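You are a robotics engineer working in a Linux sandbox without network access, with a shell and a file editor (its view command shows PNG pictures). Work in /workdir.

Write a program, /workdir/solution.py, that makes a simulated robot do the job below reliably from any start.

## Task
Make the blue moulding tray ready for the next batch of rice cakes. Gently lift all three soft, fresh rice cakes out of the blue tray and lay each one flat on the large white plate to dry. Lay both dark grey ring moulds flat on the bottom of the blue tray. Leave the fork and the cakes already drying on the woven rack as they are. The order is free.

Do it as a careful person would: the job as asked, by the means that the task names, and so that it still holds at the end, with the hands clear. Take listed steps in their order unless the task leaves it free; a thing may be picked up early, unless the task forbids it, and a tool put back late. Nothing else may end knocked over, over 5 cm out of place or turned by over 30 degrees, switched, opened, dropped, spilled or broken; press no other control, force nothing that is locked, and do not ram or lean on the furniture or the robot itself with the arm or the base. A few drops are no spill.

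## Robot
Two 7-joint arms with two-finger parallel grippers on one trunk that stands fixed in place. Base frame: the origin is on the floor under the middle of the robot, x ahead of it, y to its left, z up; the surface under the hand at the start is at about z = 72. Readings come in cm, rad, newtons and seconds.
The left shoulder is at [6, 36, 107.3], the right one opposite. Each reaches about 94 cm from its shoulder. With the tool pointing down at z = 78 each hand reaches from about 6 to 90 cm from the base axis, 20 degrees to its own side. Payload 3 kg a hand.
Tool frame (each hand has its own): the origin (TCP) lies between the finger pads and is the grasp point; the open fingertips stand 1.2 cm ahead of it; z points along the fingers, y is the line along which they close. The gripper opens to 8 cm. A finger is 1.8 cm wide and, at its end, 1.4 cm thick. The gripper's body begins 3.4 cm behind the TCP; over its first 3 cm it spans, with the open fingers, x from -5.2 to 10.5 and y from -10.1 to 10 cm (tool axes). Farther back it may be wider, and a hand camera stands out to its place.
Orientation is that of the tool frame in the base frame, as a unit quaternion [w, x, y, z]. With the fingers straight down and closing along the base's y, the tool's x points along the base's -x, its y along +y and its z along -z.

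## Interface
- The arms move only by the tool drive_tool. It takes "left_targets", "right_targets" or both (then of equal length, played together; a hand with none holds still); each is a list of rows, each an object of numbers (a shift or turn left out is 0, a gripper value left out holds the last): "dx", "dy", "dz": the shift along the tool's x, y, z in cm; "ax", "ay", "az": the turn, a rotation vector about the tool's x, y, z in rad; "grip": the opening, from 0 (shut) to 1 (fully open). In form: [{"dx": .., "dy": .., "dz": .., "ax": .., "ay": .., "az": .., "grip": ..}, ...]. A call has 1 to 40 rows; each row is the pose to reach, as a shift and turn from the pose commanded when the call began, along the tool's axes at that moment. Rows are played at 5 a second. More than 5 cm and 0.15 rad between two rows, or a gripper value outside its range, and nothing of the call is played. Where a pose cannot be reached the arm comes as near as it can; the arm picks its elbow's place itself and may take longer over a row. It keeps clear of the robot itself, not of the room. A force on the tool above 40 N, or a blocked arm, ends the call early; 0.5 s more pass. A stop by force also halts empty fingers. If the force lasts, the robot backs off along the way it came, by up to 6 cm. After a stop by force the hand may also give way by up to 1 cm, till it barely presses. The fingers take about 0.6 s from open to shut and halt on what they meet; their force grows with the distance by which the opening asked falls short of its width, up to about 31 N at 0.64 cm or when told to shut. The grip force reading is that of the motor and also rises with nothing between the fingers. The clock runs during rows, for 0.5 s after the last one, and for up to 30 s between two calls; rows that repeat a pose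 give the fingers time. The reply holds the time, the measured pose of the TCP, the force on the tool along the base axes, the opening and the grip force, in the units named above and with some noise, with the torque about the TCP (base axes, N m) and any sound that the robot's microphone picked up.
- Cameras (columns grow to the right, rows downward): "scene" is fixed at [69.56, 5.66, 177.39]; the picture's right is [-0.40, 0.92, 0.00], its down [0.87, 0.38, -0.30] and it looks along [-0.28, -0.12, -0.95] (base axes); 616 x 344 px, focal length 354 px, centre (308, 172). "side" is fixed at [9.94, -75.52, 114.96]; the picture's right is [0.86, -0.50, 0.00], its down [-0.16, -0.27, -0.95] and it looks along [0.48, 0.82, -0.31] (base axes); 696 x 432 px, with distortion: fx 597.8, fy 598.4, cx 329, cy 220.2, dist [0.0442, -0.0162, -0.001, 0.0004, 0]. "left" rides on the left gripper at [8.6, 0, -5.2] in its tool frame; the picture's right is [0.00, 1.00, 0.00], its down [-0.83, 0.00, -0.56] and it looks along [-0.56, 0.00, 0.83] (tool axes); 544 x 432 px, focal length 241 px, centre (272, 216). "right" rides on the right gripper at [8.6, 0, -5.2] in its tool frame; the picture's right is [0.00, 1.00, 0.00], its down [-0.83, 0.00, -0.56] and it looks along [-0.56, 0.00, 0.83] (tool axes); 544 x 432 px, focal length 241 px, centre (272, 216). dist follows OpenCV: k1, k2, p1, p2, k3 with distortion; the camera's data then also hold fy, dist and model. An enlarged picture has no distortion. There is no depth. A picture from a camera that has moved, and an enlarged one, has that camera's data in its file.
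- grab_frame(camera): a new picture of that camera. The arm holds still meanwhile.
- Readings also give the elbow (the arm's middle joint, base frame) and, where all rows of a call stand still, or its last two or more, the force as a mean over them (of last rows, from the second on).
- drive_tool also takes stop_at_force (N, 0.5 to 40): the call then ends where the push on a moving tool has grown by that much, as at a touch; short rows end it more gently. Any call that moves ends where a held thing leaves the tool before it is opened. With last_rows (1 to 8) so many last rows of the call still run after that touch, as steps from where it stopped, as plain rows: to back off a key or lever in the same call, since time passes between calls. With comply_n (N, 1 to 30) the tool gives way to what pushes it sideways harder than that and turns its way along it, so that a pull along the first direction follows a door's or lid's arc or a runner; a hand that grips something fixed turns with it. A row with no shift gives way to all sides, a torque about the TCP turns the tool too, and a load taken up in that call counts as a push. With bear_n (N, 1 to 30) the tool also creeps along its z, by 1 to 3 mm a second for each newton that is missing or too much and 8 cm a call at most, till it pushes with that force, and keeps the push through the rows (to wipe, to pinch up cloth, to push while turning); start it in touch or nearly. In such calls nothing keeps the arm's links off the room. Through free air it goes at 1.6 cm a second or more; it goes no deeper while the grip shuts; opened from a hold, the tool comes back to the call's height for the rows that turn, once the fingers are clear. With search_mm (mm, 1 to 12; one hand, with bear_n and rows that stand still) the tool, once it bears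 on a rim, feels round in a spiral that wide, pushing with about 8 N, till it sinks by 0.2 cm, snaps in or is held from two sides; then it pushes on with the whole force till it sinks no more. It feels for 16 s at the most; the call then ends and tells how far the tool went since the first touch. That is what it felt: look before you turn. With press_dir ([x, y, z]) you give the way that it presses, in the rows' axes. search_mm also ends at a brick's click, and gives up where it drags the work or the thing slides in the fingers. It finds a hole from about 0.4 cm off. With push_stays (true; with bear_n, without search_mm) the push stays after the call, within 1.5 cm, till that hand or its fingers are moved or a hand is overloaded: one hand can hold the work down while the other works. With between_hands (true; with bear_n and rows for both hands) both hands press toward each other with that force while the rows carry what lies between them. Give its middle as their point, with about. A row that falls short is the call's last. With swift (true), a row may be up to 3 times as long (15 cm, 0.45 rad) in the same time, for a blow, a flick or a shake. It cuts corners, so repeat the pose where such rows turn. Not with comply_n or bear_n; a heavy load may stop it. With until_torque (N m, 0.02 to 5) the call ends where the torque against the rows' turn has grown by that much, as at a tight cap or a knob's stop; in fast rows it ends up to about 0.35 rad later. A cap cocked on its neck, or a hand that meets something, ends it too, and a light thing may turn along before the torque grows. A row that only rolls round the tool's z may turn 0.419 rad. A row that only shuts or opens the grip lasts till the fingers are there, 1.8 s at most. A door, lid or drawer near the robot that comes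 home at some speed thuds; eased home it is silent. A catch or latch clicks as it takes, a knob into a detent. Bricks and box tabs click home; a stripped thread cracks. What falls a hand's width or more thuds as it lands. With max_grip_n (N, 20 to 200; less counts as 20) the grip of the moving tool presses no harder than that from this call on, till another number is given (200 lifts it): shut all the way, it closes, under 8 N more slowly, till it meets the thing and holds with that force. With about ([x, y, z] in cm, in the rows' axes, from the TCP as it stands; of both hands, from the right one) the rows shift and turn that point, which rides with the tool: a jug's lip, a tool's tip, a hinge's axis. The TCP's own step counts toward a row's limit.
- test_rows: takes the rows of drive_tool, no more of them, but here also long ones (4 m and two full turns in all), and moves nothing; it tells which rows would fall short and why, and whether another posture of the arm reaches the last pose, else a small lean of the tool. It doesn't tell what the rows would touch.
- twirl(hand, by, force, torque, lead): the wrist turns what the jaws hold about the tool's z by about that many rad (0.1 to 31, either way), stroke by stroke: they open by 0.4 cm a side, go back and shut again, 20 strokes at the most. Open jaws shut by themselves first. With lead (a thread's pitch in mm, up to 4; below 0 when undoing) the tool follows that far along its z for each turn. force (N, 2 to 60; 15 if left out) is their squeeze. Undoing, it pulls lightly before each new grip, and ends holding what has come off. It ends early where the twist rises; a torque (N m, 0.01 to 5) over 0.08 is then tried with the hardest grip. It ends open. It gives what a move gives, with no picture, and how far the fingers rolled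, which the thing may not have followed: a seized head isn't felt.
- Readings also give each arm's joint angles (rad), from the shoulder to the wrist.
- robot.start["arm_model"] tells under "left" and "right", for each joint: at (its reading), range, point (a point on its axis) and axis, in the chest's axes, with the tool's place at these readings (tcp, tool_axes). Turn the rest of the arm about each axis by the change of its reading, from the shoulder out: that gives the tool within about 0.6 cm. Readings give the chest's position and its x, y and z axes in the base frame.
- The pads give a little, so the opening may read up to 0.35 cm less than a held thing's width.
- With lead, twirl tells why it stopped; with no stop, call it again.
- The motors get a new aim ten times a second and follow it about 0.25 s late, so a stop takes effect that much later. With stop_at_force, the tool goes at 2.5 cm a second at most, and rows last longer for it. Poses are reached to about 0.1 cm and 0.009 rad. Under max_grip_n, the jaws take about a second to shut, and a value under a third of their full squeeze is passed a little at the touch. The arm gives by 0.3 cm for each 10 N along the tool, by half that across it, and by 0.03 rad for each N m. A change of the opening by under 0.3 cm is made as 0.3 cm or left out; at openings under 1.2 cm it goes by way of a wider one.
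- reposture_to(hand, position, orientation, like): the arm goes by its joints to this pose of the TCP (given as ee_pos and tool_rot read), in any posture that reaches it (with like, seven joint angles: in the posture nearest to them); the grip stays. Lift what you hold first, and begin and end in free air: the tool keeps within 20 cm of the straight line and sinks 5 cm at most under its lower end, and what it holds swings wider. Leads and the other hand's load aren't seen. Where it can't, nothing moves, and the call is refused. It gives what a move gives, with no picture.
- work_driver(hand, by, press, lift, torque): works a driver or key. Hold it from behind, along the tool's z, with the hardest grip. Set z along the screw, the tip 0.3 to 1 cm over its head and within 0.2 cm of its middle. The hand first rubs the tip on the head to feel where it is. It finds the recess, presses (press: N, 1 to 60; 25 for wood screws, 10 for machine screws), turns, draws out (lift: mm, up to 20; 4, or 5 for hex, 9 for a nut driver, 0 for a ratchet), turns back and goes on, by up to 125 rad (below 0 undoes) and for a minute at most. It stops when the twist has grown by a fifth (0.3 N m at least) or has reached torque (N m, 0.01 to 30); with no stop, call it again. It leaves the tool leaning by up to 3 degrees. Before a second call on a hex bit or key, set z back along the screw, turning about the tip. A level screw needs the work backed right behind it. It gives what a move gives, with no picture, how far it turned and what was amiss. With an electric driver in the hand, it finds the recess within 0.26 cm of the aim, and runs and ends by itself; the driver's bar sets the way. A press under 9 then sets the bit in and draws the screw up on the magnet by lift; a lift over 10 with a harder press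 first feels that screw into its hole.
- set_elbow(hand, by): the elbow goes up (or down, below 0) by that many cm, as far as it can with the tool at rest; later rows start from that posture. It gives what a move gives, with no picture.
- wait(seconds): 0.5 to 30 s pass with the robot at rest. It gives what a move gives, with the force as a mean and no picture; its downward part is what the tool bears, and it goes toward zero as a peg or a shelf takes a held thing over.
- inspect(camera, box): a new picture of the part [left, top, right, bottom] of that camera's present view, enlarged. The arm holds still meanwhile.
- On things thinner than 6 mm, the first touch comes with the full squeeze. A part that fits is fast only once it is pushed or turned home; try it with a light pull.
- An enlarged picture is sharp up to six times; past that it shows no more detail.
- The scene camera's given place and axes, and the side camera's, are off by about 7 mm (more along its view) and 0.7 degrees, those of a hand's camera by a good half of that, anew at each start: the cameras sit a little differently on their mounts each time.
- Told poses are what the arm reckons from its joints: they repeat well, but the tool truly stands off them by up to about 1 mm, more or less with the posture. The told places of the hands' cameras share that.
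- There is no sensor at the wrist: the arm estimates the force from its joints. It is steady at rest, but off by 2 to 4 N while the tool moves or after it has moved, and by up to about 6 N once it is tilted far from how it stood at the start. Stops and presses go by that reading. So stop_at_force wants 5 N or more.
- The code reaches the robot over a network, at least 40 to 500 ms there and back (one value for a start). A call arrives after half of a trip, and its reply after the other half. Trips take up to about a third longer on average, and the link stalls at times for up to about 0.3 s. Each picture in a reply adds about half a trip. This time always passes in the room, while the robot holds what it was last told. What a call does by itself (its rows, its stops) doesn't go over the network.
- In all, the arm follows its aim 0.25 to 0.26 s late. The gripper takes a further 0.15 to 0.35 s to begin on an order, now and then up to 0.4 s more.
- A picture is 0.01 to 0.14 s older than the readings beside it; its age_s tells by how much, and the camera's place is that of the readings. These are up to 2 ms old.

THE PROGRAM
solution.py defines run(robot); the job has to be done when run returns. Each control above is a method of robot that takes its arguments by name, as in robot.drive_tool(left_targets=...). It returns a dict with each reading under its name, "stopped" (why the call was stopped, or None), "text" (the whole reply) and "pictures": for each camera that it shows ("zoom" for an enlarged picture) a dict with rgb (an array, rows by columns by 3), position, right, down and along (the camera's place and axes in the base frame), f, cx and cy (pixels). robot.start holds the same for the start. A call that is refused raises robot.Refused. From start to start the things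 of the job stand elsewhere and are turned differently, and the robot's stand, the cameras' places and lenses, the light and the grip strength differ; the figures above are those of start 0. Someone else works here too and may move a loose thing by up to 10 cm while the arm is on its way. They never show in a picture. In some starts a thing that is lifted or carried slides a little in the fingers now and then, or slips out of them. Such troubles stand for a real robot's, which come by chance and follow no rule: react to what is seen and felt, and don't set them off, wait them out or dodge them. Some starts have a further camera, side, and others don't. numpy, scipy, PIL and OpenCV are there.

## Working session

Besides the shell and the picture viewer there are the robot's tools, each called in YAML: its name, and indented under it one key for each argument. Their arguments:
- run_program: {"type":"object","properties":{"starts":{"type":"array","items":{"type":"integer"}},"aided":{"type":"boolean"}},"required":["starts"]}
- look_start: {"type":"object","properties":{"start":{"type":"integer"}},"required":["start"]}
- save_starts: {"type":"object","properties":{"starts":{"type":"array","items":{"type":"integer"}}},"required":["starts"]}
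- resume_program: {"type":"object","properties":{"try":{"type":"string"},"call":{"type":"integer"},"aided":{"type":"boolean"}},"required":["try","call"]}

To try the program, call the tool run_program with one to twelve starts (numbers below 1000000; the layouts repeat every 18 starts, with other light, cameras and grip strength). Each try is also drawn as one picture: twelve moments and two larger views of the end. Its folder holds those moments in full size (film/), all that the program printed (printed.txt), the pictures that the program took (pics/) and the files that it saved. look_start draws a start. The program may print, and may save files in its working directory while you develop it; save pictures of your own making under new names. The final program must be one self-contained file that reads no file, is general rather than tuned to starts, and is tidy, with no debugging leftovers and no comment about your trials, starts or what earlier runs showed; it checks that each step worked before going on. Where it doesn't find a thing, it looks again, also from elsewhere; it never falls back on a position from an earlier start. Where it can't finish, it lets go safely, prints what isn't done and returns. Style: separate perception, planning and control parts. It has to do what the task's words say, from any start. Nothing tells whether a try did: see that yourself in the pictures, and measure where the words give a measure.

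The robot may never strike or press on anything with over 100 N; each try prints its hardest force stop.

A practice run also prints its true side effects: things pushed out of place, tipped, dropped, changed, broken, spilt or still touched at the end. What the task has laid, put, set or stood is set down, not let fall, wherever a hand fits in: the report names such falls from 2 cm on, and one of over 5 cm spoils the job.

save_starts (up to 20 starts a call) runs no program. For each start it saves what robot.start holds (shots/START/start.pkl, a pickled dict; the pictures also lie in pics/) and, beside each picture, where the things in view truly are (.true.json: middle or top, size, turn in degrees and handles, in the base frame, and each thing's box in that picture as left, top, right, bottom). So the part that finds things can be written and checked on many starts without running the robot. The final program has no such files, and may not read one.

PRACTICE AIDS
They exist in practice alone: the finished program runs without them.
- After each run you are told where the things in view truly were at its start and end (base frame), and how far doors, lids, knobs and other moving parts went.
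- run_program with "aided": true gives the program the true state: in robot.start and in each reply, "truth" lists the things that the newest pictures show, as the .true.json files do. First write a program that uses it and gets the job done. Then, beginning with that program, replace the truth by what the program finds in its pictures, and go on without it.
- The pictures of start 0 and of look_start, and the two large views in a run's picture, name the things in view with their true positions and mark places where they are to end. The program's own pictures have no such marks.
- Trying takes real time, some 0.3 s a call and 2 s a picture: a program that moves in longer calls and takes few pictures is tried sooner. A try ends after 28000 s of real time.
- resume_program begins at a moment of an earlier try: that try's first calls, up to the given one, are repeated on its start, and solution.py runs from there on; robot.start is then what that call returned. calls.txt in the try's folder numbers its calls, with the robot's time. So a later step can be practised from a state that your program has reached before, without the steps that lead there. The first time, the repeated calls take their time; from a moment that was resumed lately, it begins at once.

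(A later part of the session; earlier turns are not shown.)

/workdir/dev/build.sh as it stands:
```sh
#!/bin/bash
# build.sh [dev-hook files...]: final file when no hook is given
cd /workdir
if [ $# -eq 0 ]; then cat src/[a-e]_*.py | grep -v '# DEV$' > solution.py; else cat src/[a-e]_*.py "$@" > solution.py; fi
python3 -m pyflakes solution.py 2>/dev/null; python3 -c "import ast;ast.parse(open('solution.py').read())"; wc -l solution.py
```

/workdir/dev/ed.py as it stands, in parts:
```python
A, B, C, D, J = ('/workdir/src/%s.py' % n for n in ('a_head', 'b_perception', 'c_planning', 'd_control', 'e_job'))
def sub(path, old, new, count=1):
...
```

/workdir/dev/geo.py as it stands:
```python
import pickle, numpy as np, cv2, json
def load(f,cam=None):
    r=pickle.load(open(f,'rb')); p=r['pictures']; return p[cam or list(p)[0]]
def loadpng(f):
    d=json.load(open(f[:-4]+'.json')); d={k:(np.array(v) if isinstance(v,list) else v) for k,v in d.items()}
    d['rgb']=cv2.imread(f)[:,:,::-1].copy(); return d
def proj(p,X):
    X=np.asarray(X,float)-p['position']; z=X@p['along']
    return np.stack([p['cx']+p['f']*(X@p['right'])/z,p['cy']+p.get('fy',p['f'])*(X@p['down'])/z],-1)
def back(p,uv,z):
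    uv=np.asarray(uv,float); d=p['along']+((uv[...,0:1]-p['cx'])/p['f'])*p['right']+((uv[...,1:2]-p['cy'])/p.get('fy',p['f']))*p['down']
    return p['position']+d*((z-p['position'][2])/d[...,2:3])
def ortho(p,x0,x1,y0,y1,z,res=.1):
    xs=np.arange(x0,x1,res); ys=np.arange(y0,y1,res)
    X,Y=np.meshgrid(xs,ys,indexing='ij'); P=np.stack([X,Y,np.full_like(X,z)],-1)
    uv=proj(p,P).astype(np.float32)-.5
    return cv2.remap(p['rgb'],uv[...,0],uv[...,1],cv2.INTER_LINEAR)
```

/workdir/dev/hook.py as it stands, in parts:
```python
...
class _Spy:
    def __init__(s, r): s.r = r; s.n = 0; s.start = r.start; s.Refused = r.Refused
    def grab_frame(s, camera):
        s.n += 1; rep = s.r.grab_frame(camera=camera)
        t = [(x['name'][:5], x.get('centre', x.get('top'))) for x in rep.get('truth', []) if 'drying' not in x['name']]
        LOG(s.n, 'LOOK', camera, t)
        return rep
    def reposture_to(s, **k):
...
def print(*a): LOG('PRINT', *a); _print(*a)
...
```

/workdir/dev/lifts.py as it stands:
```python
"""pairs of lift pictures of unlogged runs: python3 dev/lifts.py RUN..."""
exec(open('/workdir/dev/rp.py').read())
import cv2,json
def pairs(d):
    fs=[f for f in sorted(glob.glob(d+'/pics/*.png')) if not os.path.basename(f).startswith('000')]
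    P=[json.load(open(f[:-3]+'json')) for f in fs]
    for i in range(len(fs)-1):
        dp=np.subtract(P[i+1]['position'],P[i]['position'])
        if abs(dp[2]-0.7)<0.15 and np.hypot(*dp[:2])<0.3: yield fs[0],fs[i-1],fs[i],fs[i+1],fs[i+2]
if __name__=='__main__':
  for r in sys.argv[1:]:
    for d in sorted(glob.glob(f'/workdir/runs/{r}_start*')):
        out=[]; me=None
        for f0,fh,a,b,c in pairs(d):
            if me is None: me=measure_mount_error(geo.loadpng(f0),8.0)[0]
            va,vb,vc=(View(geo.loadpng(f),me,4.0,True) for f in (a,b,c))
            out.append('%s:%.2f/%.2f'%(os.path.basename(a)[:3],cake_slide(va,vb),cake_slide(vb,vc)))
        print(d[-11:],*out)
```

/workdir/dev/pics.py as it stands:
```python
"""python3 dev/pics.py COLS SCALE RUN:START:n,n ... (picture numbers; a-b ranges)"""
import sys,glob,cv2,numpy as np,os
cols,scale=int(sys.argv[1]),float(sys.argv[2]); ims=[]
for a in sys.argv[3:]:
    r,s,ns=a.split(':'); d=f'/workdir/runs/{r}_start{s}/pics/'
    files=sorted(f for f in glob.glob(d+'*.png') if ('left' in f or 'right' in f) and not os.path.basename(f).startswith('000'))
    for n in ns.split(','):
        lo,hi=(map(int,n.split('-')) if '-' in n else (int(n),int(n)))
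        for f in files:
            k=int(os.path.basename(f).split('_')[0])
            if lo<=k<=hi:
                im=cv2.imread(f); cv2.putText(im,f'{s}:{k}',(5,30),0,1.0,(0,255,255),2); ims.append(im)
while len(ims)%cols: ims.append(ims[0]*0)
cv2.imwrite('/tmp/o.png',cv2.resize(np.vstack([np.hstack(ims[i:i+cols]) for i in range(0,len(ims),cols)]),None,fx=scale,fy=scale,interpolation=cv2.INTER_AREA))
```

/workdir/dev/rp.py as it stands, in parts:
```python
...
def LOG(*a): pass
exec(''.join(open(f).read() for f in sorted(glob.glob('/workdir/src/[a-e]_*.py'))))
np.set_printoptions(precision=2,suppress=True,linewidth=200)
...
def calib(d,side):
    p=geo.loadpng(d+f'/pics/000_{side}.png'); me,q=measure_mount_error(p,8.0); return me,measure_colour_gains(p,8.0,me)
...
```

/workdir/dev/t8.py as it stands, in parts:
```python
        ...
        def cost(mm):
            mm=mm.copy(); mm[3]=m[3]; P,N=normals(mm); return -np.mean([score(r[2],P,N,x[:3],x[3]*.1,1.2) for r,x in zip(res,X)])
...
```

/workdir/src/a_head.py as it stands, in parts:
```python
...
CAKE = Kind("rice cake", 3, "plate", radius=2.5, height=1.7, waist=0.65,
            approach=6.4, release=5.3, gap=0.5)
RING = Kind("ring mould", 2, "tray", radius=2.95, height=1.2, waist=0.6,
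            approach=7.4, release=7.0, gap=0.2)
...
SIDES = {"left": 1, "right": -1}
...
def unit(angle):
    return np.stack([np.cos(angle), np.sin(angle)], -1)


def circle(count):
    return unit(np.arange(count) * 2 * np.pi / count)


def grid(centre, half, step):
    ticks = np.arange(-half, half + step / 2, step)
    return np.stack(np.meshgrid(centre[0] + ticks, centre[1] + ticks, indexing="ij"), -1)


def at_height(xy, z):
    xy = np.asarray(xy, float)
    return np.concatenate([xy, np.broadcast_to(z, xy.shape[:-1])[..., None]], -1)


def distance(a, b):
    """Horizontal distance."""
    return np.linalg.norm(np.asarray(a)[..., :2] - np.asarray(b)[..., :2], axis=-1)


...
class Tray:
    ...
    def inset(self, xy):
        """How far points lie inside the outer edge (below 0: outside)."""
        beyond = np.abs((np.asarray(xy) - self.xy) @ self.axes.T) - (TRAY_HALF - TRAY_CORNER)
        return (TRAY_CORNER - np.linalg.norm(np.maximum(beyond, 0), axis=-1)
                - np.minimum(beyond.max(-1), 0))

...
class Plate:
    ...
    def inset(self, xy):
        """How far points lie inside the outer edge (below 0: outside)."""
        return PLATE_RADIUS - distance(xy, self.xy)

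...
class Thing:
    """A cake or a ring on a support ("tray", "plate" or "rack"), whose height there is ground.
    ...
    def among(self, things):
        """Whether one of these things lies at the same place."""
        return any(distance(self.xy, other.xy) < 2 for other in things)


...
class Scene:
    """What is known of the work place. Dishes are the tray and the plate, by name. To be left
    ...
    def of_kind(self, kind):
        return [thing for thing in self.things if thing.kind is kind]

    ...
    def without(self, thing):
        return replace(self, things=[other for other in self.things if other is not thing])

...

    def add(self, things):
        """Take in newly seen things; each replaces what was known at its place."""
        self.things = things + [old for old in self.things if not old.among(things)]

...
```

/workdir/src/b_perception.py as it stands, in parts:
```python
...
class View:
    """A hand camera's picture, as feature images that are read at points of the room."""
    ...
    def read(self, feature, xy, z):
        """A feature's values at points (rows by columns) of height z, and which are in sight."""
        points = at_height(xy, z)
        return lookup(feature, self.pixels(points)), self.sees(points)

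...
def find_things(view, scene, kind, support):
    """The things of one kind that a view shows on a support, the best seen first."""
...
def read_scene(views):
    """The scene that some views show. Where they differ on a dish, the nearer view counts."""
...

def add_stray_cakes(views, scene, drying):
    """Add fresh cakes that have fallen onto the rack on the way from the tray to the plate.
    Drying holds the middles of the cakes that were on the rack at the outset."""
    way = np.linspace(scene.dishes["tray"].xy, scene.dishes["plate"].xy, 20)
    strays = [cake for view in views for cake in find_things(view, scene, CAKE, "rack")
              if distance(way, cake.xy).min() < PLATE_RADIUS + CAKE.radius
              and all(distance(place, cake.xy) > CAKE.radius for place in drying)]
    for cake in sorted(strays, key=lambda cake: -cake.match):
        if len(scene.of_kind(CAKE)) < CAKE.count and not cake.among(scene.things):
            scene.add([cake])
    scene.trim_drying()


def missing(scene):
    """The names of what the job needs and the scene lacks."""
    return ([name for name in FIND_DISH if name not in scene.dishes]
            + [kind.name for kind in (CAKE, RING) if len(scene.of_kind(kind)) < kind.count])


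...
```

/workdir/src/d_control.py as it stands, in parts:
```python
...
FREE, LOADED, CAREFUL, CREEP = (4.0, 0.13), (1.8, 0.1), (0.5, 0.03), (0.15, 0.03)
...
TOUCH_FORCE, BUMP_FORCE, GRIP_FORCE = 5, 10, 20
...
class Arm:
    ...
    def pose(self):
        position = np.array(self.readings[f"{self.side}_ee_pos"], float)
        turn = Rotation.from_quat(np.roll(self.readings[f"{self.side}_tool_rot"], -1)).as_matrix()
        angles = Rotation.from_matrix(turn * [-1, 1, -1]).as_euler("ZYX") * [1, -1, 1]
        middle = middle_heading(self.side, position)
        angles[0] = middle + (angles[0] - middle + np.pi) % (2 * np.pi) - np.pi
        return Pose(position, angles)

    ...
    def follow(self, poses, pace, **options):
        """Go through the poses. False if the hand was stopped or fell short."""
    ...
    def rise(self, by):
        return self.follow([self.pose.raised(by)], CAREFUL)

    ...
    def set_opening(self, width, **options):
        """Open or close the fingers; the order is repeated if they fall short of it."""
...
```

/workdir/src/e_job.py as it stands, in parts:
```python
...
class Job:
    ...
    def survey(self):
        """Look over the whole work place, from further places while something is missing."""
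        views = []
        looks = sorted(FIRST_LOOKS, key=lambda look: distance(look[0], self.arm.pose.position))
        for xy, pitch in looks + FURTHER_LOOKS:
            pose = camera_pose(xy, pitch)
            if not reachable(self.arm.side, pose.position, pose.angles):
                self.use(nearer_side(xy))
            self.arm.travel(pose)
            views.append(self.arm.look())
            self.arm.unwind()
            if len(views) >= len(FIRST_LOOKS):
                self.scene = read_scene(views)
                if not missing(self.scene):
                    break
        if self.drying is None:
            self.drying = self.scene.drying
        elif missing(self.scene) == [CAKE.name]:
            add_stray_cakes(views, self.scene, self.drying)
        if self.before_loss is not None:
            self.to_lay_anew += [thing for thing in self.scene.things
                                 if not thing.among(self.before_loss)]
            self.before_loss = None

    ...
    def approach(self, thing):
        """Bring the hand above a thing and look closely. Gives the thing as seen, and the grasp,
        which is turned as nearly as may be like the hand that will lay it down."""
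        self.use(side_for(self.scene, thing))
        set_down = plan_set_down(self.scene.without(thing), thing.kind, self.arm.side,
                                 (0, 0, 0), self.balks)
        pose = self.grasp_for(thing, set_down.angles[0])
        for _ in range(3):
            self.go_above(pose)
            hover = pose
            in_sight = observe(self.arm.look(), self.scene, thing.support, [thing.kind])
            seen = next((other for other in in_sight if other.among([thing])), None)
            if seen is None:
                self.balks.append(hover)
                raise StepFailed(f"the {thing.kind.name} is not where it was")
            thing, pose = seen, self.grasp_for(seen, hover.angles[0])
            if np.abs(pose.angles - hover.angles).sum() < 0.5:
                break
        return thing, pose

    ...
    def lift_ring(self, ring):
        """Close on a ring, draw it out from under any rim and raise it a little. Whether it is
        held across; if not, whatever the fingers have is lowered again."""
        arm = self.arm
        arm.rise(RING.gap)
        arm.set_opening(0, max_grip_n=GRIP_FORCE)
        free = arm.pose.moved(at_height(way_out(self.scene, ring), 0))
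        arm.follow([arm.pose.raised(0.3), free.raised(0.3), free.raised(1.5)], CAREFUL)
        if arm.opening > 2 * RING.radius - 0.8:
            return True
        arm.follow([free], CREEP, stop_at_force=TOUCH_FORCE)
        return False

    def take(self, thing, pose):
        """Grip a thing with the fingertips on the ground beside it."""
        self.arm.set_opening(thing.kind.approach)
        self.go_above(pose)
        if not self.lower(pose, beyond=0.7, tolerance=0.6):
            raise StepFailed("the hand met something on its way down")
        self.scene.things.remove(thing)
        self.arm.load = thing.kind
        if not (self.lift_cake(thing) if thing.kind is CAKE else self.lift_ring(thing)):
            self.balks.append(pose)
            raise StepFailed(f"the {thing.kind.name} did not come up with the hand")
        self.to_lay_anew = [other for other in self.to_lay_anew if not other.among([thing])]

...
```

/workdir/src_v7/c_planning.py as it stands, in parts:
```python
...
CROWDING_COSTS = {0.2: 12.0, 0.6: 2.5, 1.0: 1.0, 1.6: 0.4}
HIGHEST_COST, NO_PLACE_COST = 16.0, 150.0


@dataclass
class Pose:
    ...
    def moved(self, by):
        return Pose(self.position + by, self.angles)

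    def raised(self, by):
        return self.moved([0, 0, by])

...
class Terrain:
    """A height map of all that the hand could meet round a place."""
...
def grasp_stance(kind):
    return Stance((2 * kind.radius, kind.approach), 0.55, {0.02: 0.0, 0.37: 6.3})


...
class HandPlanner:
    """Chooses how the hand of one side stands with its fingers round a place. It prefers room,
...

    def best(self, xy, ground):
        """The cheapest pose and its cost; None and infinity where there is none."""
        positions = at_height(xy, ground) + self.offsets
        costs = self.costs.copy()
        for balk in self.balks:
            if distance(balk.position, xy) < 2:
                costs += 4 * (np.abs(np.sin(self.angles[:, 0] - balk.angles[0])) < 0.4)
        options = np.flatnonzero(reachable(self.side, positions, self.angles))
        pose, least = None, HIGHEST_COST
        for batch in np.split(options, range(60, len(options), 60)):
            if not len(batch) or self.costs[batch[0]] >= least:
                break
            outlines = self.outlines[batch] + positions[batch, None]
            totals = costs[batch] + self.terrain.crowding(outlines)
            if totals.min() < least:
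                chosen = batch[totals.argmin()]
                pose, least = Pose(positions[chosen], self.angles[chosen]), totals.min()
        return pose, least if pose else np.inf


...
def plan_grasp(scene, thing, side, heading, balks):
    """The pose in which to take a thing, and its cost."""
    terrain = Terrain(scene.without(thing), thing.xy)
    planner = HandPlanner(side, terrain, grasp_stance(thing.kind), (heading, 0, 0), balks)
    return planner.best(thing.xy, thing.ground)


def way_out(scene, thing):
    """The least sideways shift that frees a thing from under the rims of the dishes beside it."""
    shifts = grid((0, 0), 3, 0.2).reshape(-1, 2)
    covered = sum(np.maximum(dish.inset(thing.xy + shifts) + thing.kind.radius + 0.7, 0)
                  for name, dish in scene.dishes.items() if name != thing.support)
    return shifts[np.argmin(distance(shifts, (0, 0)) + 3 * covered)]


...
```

View /tmp/o.png

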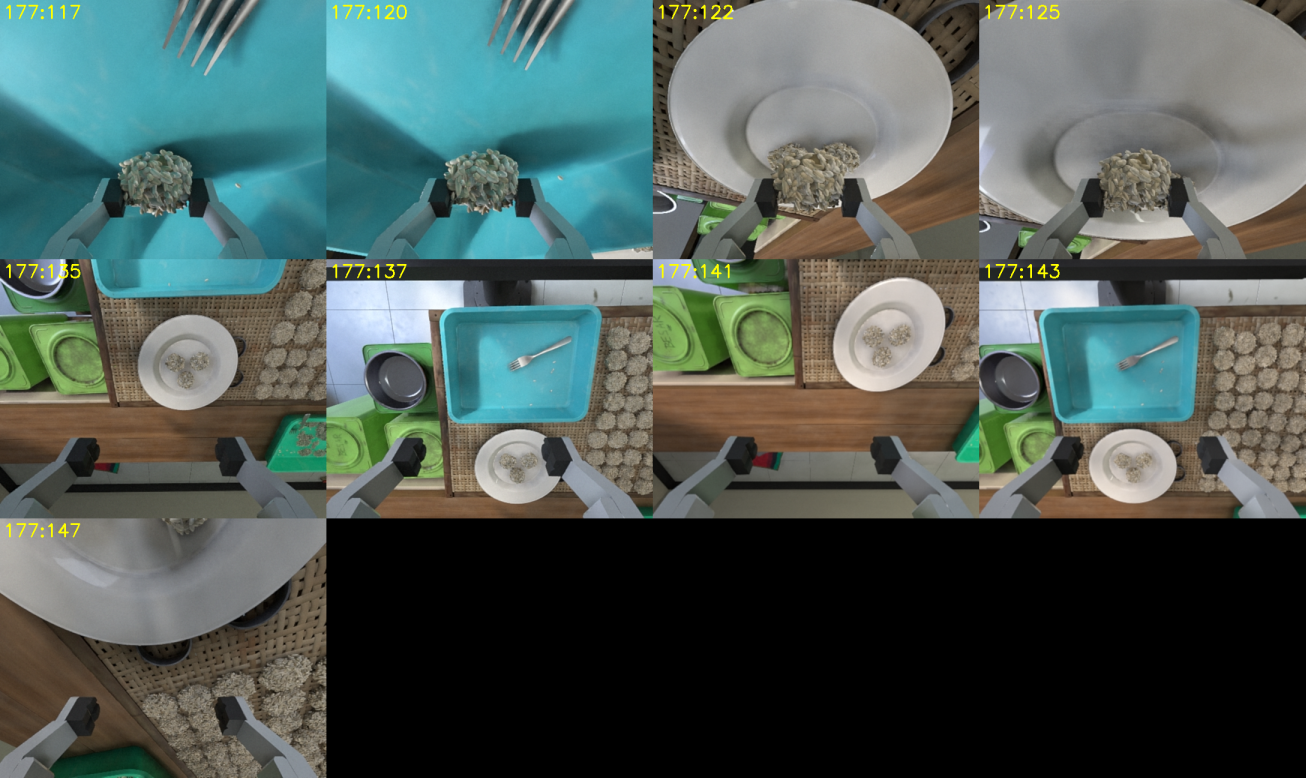

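```bash
cd /workdir; cat > /tmp/t.py <<'EOF'
exec(open('/workdir/dev/rp.py').read())
d='/workdir/runs/050_start177'
print([os.path.basename(f) for f in sorted(glob.glob(d+'/pics/*.png'))][-30:])
me,g=calib(d,'right')
V=lambda n:View(geo.loadpng(d+f'/pics/{n:03d}_right.png'),me,g,8.0)
for ns in ((135,137),(135,137,141),(135,137,141,143)):
    s=read_scene([V(n) for n in ns]); print(s.dishes,[(t.kind.name,t.support,t.xy,round(float(t.match),2),round(float(distance(t.xy,s.dishes['plate'].xy)),1)) for t in s.of_kind(RING)],len(s.drying))
import pickle; pickle.dump(([ (k,v.__dict__) for k,v in s.dishes.items()],[(t.kind.name,t.support,t.xy,t.ground) for t in s.things],s.drying,s.clutter),open('/tmp/s177.pkl','wb'))
v=V(143); xy=grid((66,5),22,0.06); im=np.dstack([v.read(v.picture['rgb'][...,k].astype(np.float32),xy,72.6)[0] for k in (2,1,0)]).astype(np.uint8).copy()
P=lambda p:(int((p[1]-5+22)/0.06),int((p[0]-66+22)/0.06))
cv2.circle(im,P(s.dishes['plate'].xy),int(13.55/.06),(0,0,255),1)
for t in s.things: cv2.circle(im,P(t.xy),int(t.kind.radius/.06),(0,255,255),1)
for p in s.drying: cv2.circle(im,P(p),int(2.5/.06),(0,255,0),1)
cv2.imwrite('/tmp/o.png',im)
EOF
python3 /tmp/t.py
```

```text
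['135_left.png', '137_left.png', '141_right.png', '143_right.png', '147_left.png', '158_left.png', '161_left.png', '170_left.png', '172_left.png', '176_right.png', '178_right.png', '181_left.png', '194_left.png', '196_left.png', '199_right.png', '201_right.png', '205_left.png', '217_left.png', '219_left.png', '222_right.png', '224_right.png', '228_left.png', '240_left.png', '242_left.png', '245_right.png', '248_right.png', '251_left.png', '253_left.png', '256_right.png', '259_right.png']Traceback (most recent call last):
  File "/tmp/t.py", line 7, in <module>
    s=read_scene([V(n) for n in ns]); print(s.dishes,[(t.kind.name,t.support,t.xy,round(float(t.match),2),round(float(distance(t.xy,s.dishes['plate'].xy)),1)) for t in s.of_kind(RING)],len(s.drying))
                  ~^^^
  File "/tmp/t.py", line 5, in <lambda>
    V=lambda n:View(geo.loadpng(d+f'/pics/{n:03d}_right.png'),me,g,8.0)
                    ~~~~~~~~~~~^^^^^^^^^^^^^^^^^^^^^^^^^^^^^^
  File "/workdir/dev/geo.py", line 5, in loadpng
    d=json.load(open(f[:-4]+'.json')); d={k:(np.array(v) if isinstance(v,list) else v) for k,v in d.items()}
                ~~~~^^^^^^^^^^^^^^^^
FileNotFoundError: [Errno 2] No such file or directory: '/workdir/runs/050_start177/pics/135_right.json'
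```

View /tmp/o.png

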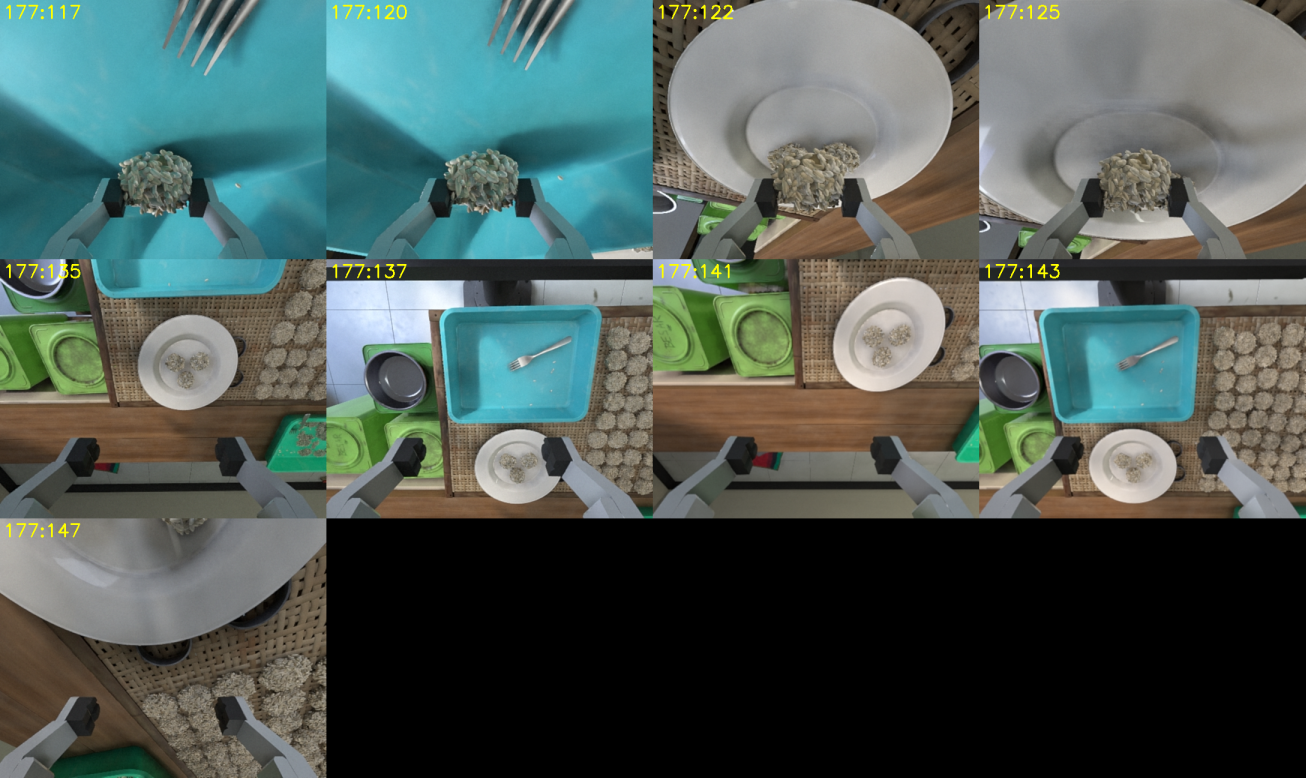

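```bash
cd /workdir; cat > /tmp/t.py <<'EOF'
exec(open('/workdir/dev/rp.py').read())
d='/workdir/runs/050_start177'
C={s:calib(d,s) for s in SIDES}
def V(n):
    f=glob.glob(d+f'/pics/{n:03d}_*.png')[0]; return View(geo.loadpng(f),*C[f.split('_')[-1][:-4]],8.0)
for ns in ((135,137),(135,137,141),(135,137,141,143)):
    s=read_scene([V(n) for n in ns]); print(s.dishes['plate'],[(t.kind.name,t.support,t.xy,round(float(t.match),2),round(float(distance(t.xy,s.dishes['plate'].xy)),1)) for t in s.of_kind(RING)],len(s.drying))
import pickle; pickle.dump(([ (k,v.__dict__) for k,v in s.dishes.items()],[(t.kind.name,t.support,t.xy,t.ground) for t in s.things],s.drying,s.clutter),open('/tmp/s177.pkl','wb'))
v=V(143); xy=grid((66,5),22,0.06); im=np.dstack([v.read(v.picture['rgb'][...,k].astype(np.float32),xy,72.6)[0] for k in (2,1,0)]).astype(np.uint8).copy()
P=lambda p:(int((p[1]-5+22)/0.06),int((p[0]-66+22)/0.06))
cv2.circle(im,P(s.dishes['plate'].xy),int(13.55/.06),(0,0,255),1)
for t in s.things: cv2.circle(im,P(t.xy),int(t.kind.radius/.06),(0,255,255),1)
for p in s.drying: cv2.circle(im,P(p),int(2.5/.06),(0,255,0),1)
cv2.imwrite('/tmp/o.png',im)
EOF
python3 /tmp/t.py
```

```text
Plate(xy=array([69.61,  4.  ])) [] 49
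Plate(xy=array([69.61,  4.  ])) [] 63
Plate(xy=array([69.61,  4.  ])) [('ring mould', 'rack', array([73.51, 18.37]), 0.56, 14.9), ('ring mould', 'rack', array([64.61, 16.68]), 0.54, 13.6)] 96
```

View /tmp/o.png

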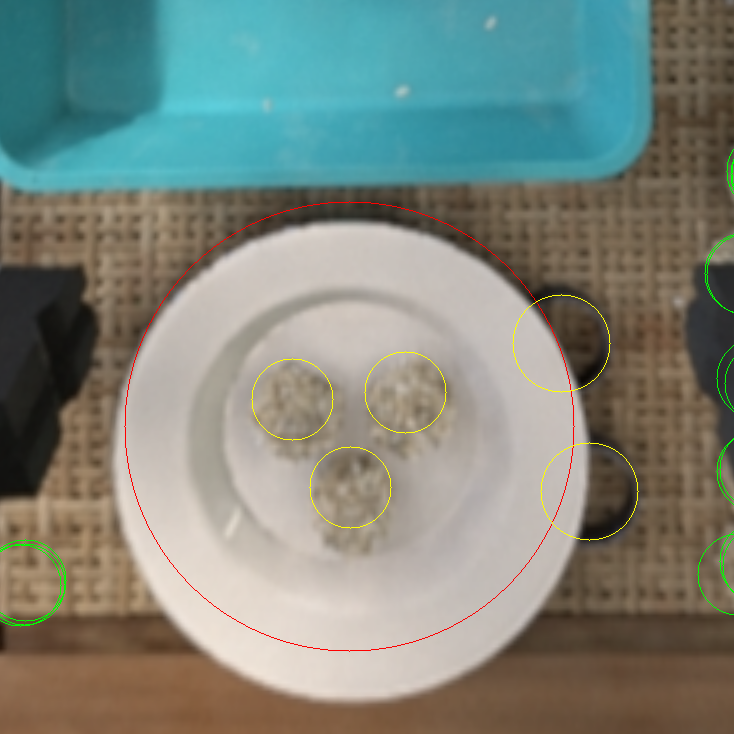

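```bash
cd /workdir; cat > /tmp/t.py <<'EOF'
exec(open('/workdir/dev/rp.py').read())
from multiprocessing import Pool
import pickle
dirs={}
for d in sorted(glob.glob('/workdir/runs/*_start*')):
    s=int(d.split('start')[-1])
    if len(glob.glob(d+'/pics/*.png'))>30 and os.path.exists(d+'/pics/000_left.png'): dirs[s]=d
def one(s):
    d=dirs[s]; C={x:calib(d,x) for x in SIDES}
    fs=[f for f in sorted(glob.glob(d+'/pics/*.png')) if not os.path.basename(f).startswith('000') and ('left' in f or 'right' in f)]
    import json
    fs=[f for f in fs if json.load(open(f[:-4]+'.json'))['position'][2]>105]
    if len(fs)<4: return None
    V=lambda f:View(geo.loadpng(f),*C[f.split('_')[-1][:-4]],8.0)
    a=read_scene([V(f) for f in fs[:2]]); vs=[V(f) for f in fs[-2:]]
    pl=next(filter(None,map(find_plate,vs)),None); tr=next(filter(None,map(find_tray,vs)),None)
    if missing(a) or pl is None or tr is None: return None
    return s,a.dishes['plate'].xy,pl.xy,a.dishes['tray'].xy,tr.xy,[t.xy for t in a.of_kind(RING)]
with Pool(2) as P: R=[r for r in P.map(one,sorted(dirs)) if r]
pickle.dump(R,open('/tmp/moves.pkl','wb'))
print(len(R))
print('initial least gap',np.sort([min(distance(r[1],x) for x in r[5])-16.5 for r in R if 100<=r[0]<118]))
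for s,p0,p1,t0,t1,rings in R:
    if distance(p0,p1)>1.5 or distance(t0,t1)>1.5: print(s,p1-p0,round(float(distance(p0,p1)),1),'tray',round(float(distance(t0,t1)),1),'e',round(float(min(distance(p1,x) for x in rings)-10.6),1))
EOF
time python3 /tmp/t.py
```

```text
141
initial least gap [ 4.22  5.46  5.63  6.26  6.38  6.44  6.66  7.04  7.19  7.47  7.98  8.55  8.57  9.3   9.69 10.2  10.64 13.58]
0 [2.   5.97] 6.3 tray 0.0 e 8.2
37 [-5.44 -2.67] 6.1 tray 0.2 e 9.3
52 [0.55 5.68] 5.7 tray 0.5 e 6.0
65 [ 6.62 -0.04] 6.6 tray 0.2 e 13.1
83 [-8.11 -0.45] 8.1 tray 0.1 e 11.3
84 [3.57 7.63] 8.4 tray 0.3 e 10.6
90 [1.2 9.5] 9.6 tray 0.4 e 4.9
101 [-2.79  7.51] 8.0 tray 4.3 e 5.2
123 [-1.26  5.28] 5.4 tray 0.5 e 6.2
135 [4.67 1.84] 5.0 tray 0.3 e 12.0
137 [5.57 7.17] 9.1 tray 1.2 e 5.8
139 [0.46 8.02] 8.0 tray 0.3 e 6.4
157 [ 4.79 -0.39] 4.8 tray 0.2 e 15.9
177 [-0.9   8.64] 8.7 tray 0.2 e 3.1
real	1m58.067s
user	3m30.167s
sys	0m13.687s
```

```bash
cd /workdir; cat > dev/sub.py <<'EOF'
def sub(f,a,b):
    f='/workdir/src/'+{'a':'a_head','b':'b_perception','c':'c_planning','d':'d_control','e':'e_job'}[f]+'.py'
    s=open(f).read(); assert s.count(a)==1,(f,a,s.count(a)); open(f,'w').write(s.replace(a,b))
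EOF
python3 - <<'EOF'
exec(open('dev/sub.py').read())
sub('a','''    def add(self, things):
''','''    def covers(self, thing):
        """Whether the rim of a dish reaches over a thing that lies beside it."""
        return any(dish.inset(thing.xy) > -thing.kind.radius
                   for name, dish in self.dishes.items() if name != thing.support)

    def add(self, things):
''')
sub('b','''def add_stray_cakes(''','''def add_covered_rings(scene, earlier):
    """A ring that a dish has been pushed over is hard to see. It is taken to lie where it did."""
    for ring in earlier.of_kind(RING):
        if (len(scene.of_kind(RING)) < RING.count and ring.support == "rack"
                and scene.covers(ring) and not ring.among(scene.things)):
            scene.add([ring])


def add_stray_cakes(''')
sub('c','''HIGHEST_COST, NO_PLACE_COST = 16.0, 150.0
''','''HIGHEST_COST, NO_PLACE_COST = 16.0, 150.0
OFF_CENTRE_GRIPS = (0.0, 0.7, -0.7, 1.4, -1.4, 2.0, -2.0)
''')
sub('c','''    def best(self, xy, ground):
        """The cheapest pose and its cost; None and infinity where there is none."""
        positions = at_height(xy, ground) + self.offsets
        costs = self.costs.copy()
''','''    def best(self, xy, ground, ahead=0.0):
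        """The cheapest pose and its cost; None and infinity where there is none. The fingers
        stand so far ahead of the place, along the heading."""
        positions = at_height(xy + ahead * unit(self.angles[:, 0]), ground) + self.offsets
        costs = self.costs + 1.5 * abs(ahead)
''')
sub('c','''    """The pose in which to take a thing, and its cost."""
    terrain = Terrain(scene.without(thing), thing.xy)
    planner = HandPlanner(side, terrain, grasp_stance(thing.kind), (heading, 0, 0), balks)
    return planner.best(thing.xy, thing.ground)
''','''    """The pose in which to take a thing, and its cost. A ring under a rim may be gripped off its
    centre."""
    terrain = Terrain(scene.without(thing), thing.xy)
    planner = HandPlanner(side, terrain, grasp_stance(thing.kind), (heading, 0, 0), balks)
    grips = OFF_CENTRE_GRIPS if thing.kind is RING and scene.covers(thing) else [0.0]
    return min((planner.best(thing.xy, thing.ground, ahead) for ahead in grips),
               key=lambda plan: plan[1])
''')
sub('c','''    """The least sideways shift that frees a thing from under the rims of the dishes beside it."""
    shifts = grid((0, 0), 3, 0.2).reshape(-1, 2)
    covered = sum(np.maximum(dish.inset(thing.xy + shifts) + thing.kind.radius + 0.7, 0)
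                  for name, dish in scene.dishes.items() if name != thing.support)
    return shifts[np.argmin(distance(shifts, (0, 0)) + 3 * covered)]
''','''    """The least sideways shift that frees a thing from under the rims of the dishes beside it,
    and keeps it off the drying cakes."""
    shifts = grid((0, 0), 6, 0.2).reshape(-1, 2)
    places, radius = thing.xy + shifts, thing.kind.radius
    covered = sum(np.maximum(dish.inset(places) + radius + 0.7, 0)
                  for name, dish in scene.dishes.items() if name != thing.support)
    to_drying = distance(places[:, None], np.reshape(scene.drying, (-1, 2))).min(1, initial=np.inf)
    bumping = np.maximum(radius + CAKE.radius - to_drying, 0)
    return shifts[np.argmin(distance(shifts, (0, 0)) + 4 * covered + 2 * bumping)]
''')
sub('e','''        views = []
        looks = sorted(''','''        views, earlier = [], self.scene
        looks = sorted(''')
sub('e','''                self.scene = read_scene(views)
''','''                self.scene = read_scene(views)
                add_covered_rings(self.scene, earlier)
''')
sub('e','''            seen = next((other for other in in_sight if other.among([thing])), None)
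''','''            seen = next((other for other in in_sight if other.among([thing])),
                        thing if self.scene.covers(thing) else None)
''')
sub('e','''        held across; if not, whatever the fingers have is lowered again."""
        arm = self.arm
        arm.rise(RING.gap)
        arm.set_opening(0, max_grip_n=GRIP_FORCE)
        free = arm.pose.moved(at_height(way_out(self.scene, ring), 0))
        arm.follow([arm.pose.raised(0.3), free.raised(0.3), free.raised(1.5)], CAREFUL)
        if arm.opening > 2 * RING.radius - 0.8:
            return True
''','''        held across its middle; if not, whatever the fingers have is lowered again."""
        arm = self.arm
        central = distance(arm.pose.position, ring.xy) < 1.1
        arm.rise(RING.gap)
        arm.set_opening(0, max_grip_n=GRIP_FORCE)
        free = arm.pose.moved(at_height(way_out(self.scene, ring), 0))
        arm.follow([arm.pose.raised(0.3), free.raised(0.3), free.raised(1.5 if central else 0.3)],
                   CAREFUL)
        if central and arm.opening > 2 * RING.radius - 0.8:
            return True
''')
sub('e','''f"the {thing.kind.name} did not come up with the hand"''','''f"the {thing.kind.name} is not held well enough to be carried"''')
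EOF
cat > /tmp/t.py <<'EOF'
exec(open('/workdir/dev/rp.py').read())
import pickle,time
D,T,dr,cl=pickle.load(open('/tmp/s177.pkl','rb'))
s=Scene({'tray':Tray(**D[0][1]),'plate':Plate(**D[1][1])},[Thing(CAKE if 'cake' in k else RING,su,xy,g) for k,su,xy,g in T],cl,dr)
for shift in (0,0.5,1.0,1.5,-1,-2):
    s.dishes['plate']=Plate(D[1][1]['xy']+[0,shift])
    for t in s.of_kind(RING):
        t0=time.time(); p,c=plan_grasp(s,t,'left',0,[]); 
        print('e',round(float(distance(t.xy,s.dishes['plate'].xy)-10.6),1),p and (p.position[:2]-t.xy,p.angles),round(float(c),1),way_out(s,t),round(time.time()-t0,1))
EOF
python3 /tmp/t.py
```

```text
e 4.3 (array([0.15, 0.68]), array([ 1.35, -0.  ,  0.  ])) 1.6 [0.8 2.2] 0.2
e 3.0 (array([-0.72,  1.86]), array([-1.2, -0. ,  0. ])) 3.5 [-1.6  3.2] 0.2
e 3.8 (array([0.15, 0.68]), array([ 1.35, -0.  ,  0.  ])) 2.6 [0.4 2.8] 0.2
e 2.6 (array([-0.72,  1.86]), array([-1.2, -0. ,  0. ])) 4.5 [-1.4  3.8] 0.2
e 3.3 (array([0.72, 1.86]), array([ 1.2, -0. ,  0. ])) 3.5 [0.8 3.2] 0.2
e 2.1 (array([-0.72,  1.86]), array([-1.2, -0. ,  0. ])) 7.0 [-1.6  4.2] 0.2
e 2.9 (array([0.72, 1.86]), array([ 1.2, -0. ,  0. ])) 4.5 [1.  3.6] 0.2
e 1.7 (array([0., 0.]), array([ 0., -0.,  0.])) 15.9 [-1.8  4.6] 0.3
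e 5.3 (array([0., 0.]), array([ 1.2, -0. ,  0. ])) 0.5 [0.  1.4] 0.1
e 4.0 (array([-0.25,  0.65]), array([-1.2, -0. ,  0. ])) 2.6 [-0.6  2.6] 0.2
e 6.2 (array([0., 0.]), array([ 1.2, -0. ,  0. ])) 0.1 [0.  0.4] 0.1
e 4.9 (array([0., 0.]), array([-1.2, -0. ,  0. ])) 1.5 [-0.6  1.6] 0.2
```

```bash
cd /workdir; cat runs/049_start166/printed.txt; ls runs/049_start166/pics | grep png | tr '\n' ' '; python3 dev/pics.py 4 0.7 049:166:100-175
```

```text
Looking again: the rice cake did not come up with the hand.
Looking again: the rice cake slipped out of the hand.
Looking again: the rice cake did not come up with the hand.
Looking again: the rice cake did not come up with the hand.
Looking again: the rice cake did not come up with the hand.
Looking again: the rice cake did not come up with the hand.
Not done: rice cake not found.
000_left.png 000_right.png 000_scene.png 000_side.png 003_right.png 006_right.png 009_right.png 019_right.png 021_right.png 024_right.png 028_right.png 039_right.png 041_right.png 044_right.png 054_right.png 056_right.png 059_right.png 063_right.png 073_right.png 076_right.png 078_right.png 088_right.png 091_right.png 098_right.png 100_right.png 103_right.png 112_right.png 114_right.png 117_right.png 122_right.png 125_right.png 127_right.png 129_right.png 132_right.png 141_right.png 143_right.png 150_right.png 152_right.png 155_right.png 157_right.png 159_right.png 168_right.png 170_right.png 177_right.png 179_right.png 181_right.png 190_right.png 193_right.png 199_right.png 201_right.png 204_right.png 212_right.png 215_right.png 221_right.png 223_right.png 225_right.png 229_left.png 239_left.png 242_left.png 251_left.png 253_left.png 256_left.png 265_left.png 269_left.png 277_left.png 280_left.png 283_right.png 285_right.png 287_right.png 289_right.png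 293_left.png 295_left.png 
```

View /tmp/o.png

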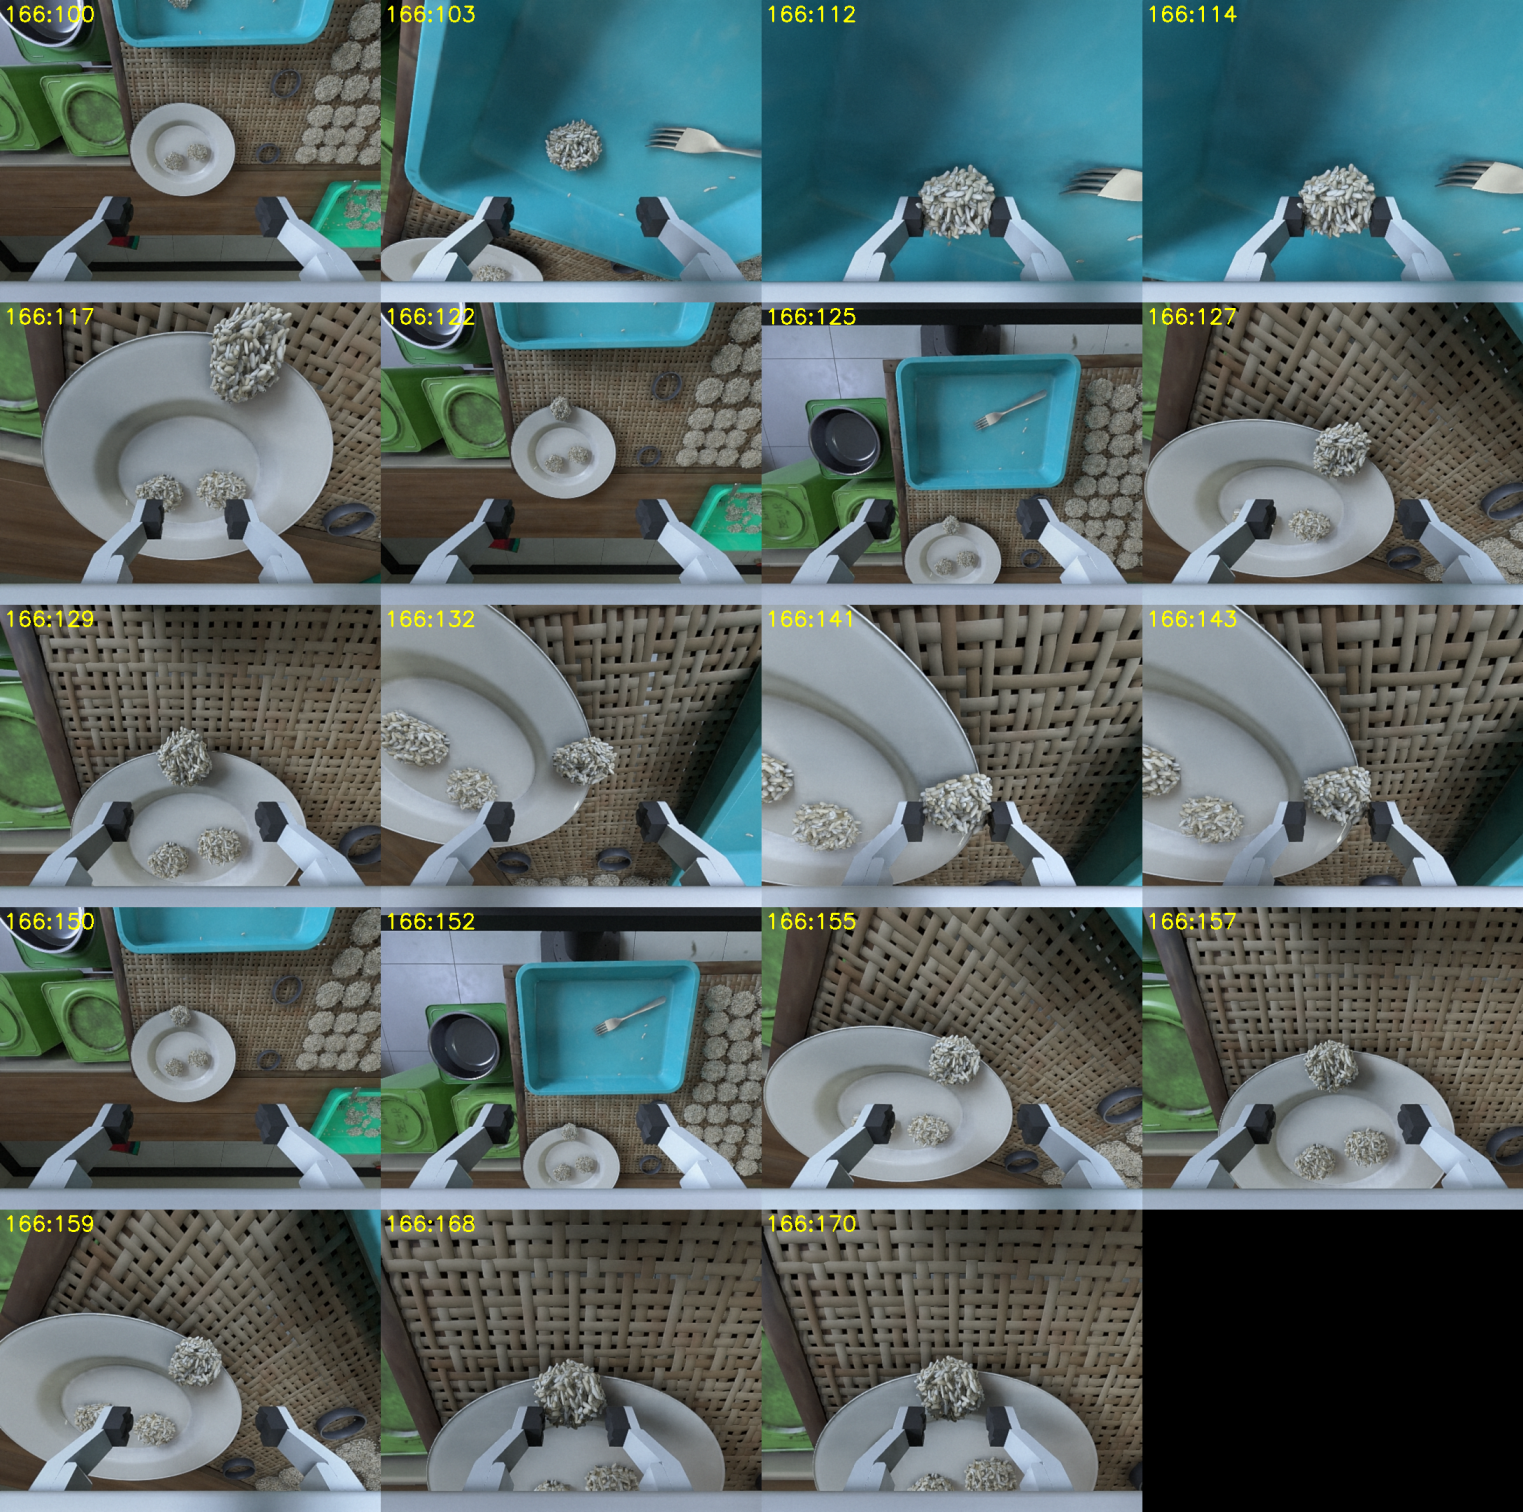

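```bash
cd /workdir; cat dev/lift_stats.py; cat > /tmp/t.py <<'EOF'
exec(open('/workdir/dev/rp.py').read())
d='/workdir/runs/049_start166'
C={s:calib(d,s) for s in SIDES}
def V(n):
    f=glob.glob(d+f'/pics/{n:03d}_*.png')[0]; return View(geo.loadpng(f),*C[f.split('_')[-1][:-4]],8.0)
s=read_scene([V(122),V(125)]); print(s.dishes['plate'])
for n in (122,125,127,129,132,150,152,155,157,159,177,179,181,199,201,204,221,223,225):
    v=V(n); print(n,v.position,[(t.xy,round(float(t.match),2),round(float(distance(t.xy,s.dishes['plate'].xy)),1)) for su in ('plate','rack') for t in find_things(v,s,CAKE,su) if 8<distance(t.xy,s.dishes['plate'].xy)<16])
EOF
python3 /tmp/t.py
```

```text
"""likeness and slide of every lift of some runs, and whether the cake was there at the next look"""
exec(open('/workdir/dev/lifts.py').read().split("if __name__")[0])
from multiprocessing import Pool
def measure(a,b):
    l=cv2.matchTemplate(held_patch(b,blur(b.light,1.0),50,45),held_patch(a,blur(a.light,1.0),20,30),cv2.TM_CCOEFF_NORMED)
    s=np.unravel_index(l.argmax(),l.shape)-np.array(l.shape)//2
    g=np.percentile(held_patch(b,b.grain(b.picture['f']/np.linalg.norm(CAMERA_PLACE)),20,30),25)
    return float(l.max()),float(np.linalg.norm(s)/20.4),float(g)
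def one(d):
    out=[];me={}
    fs=[f for f in sorted(glob.glob(d+'/pics/*.png')) if not os.path.basename(f).startswith('000')]
    for f0,fh,a,b,c in pairs(d):
        side='left' if 'left' in a else 'right'
        if side not in me: me[side]=max((measure_mount_error(geo.loadpng(f),8.0) for f in ([f for f in fs if side in f][:2] if side=='right' else [fh])),key=lambda e:e[1])[0]
        e=fs[fs.index(c)+1]
        va,vb,vc,ve=(View(geo.loadpng(f),me[side],4.0,True) for f in (a,b,c,e))
        out.append((d[-12:],os.path.basename(a)[:3],measure(va,vb),measure(vb,vc),measure(vc,ve),float(vc.position[2]),float(ve.position[2])))
    return out
if __name__=='__main__':
    ds=[d for r in sys.argv[1:] for d in sorted(glob.glob(f'/workdir/runs/{r}_start*'))]
    with Pool(4) as p: R=[x for o in p.map(one,ds) for x in o]
    import pickle; pickle.dump(R,open('/tmp/lifts.pkl','wb'))
    print(len(R))
    for r in sorted(R,key=lambda r:r[2][0])[:32]: print(r[0],r[1],*(np.array(x) for x in r[2:]))
    print('near view, of those carried:')
    for r in sorted((r for r in R if r[3][2]>0.3 and r[5]<100 and r[6]<r[5]-2),key=lambda r:r[4][0])[:12]: print(r[0],r[1],*(np.array(x) for x in r[2:]))
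Plate(xy=array([76.64, -5.01]))
122 [ 55.07  -3.07 112.83] [(array([65.34, -5.3 ]), 0.6, 11.3)]
125 [ 35.02  -5.23 112.67] []
127 [ 58.23 -10.52  86.59] [(array([65.57, -4.8 ]), 0.69, 11.1)]
129 [58.22 -5.04 88.39] [(array([65.08, -5.31]), 0.79, 11.6)]
132 [ 64.68 -14.07  86.68] [(array([65.03, -5.31]), 0.79, 11.6)]
150 [ 54.82  -3.17 112.75] [(array([65.29, -5.44]), 0.77, 11.4)]
152 [ 35.09  -5.22 112.77] []
155 [ 58.07 -10.69  86.63] [(array([65.63, -5.24]), 0.92, 11.0)]
157 [58.2  -5.37 88.39] [(array([65.29, -5.41]), 0.77, 11.4)]
159 [ 59.12 -11.75  86.75] [(array([65.61, -5.17]), 0.85, 11.0)]
177 [ 54.87  -3.28 112.69] [(array([65.32, -5.45]), 0.94, 11.3)]
179 [ 35.05  -5.15 112.88] [(array([65.03, -5.34]), 0.75, 11.6)]
181 [ 58.29 -10.82  86.78] [(array([65.58, -4.98]), 0.83, 11.1)]
199 [ 54.74  -3.27 112.71] [(array([65.33, -5.46]), 0.83, 11.3)]
201 [ 35.01  -5.24 112.72] []
204 [57.84 -0.54 86.52] [(array([65.49, -5.72]), 0.69, 11.2)]
221 [ 54.84  -3.24 112.75] [(array([65.14, -5.05]), 0.71, 11.5)]
223 [ 35.    -5.14 112.66] []
225 [ 61.86 -14.2  112.67] [(array([65.8 , -5.19]), 0.75, 10.8)]
```

```bash
cd /workdir; sed -n 84,112p runs/049_start166/calls.txt | tr '\n' ';'; python3 - <<'EOF'
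s=open('dev/hook.py').read()
s=s.replace("""    def __init__(s, r): s.r = r; s.n = 0; s.start = r.start; s.Refused = r.Refused
""","""    def __init__(s, r):
        s.r = r; s.n = 0; s.start = dict(r.start); s.Refused = r.Refused
        if not all(h in s.start.get('pictures', {}) for h in SIDES):
            s.start = dict(r.wait(seconds=0.5))
            s.start['pictures'] = {h: r.grab_frame(camera=h)['pictures'][h] for h in SIDES}
""")
open('dev/hook.py','w').write(s)
EOF
cat > dev/exp_one.py <<'EOF'
ATTEMPTS_IN_ALL = 2
EOF
dev/build.sh dev/hook.py dev/exp_one.py
```

```text
84 167.3 s drive_tool;85 170.7 s drive_tool;86 172.1 s drive_tool;87 174.0 s drive_tool;88 176.0 s drive_tool;89 176.3 s grab_frame;90 178.3 s drive_tool;91 178.6 s grab_frame;92 184.2 s drive_tool;93 184.5 s grab_frame;94 187.2 s drive_tool;95 188.9 s drive_tool;96 190.3 s drive_tool;97 193.1 s drive_tool;98 193.4 s grab_frame;99 196.2 s drive_tool;100 196.5 s grab_frame;101 201.2 s drive_tool;102 201.6 s grab_frame;103 204.6 s drive_tool;104 204.9 s grab_frame;105 209.4 s drive_tool;106 209.8 s grab_frame;107 211.5 s drive_tool;108 213.1 s drive_tool;109 216.1 s drive_tool;110 220.1 s drive_tool;111 221.7 s drive_tool;112 223.1 s drive_tool;1417 solution.py
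```

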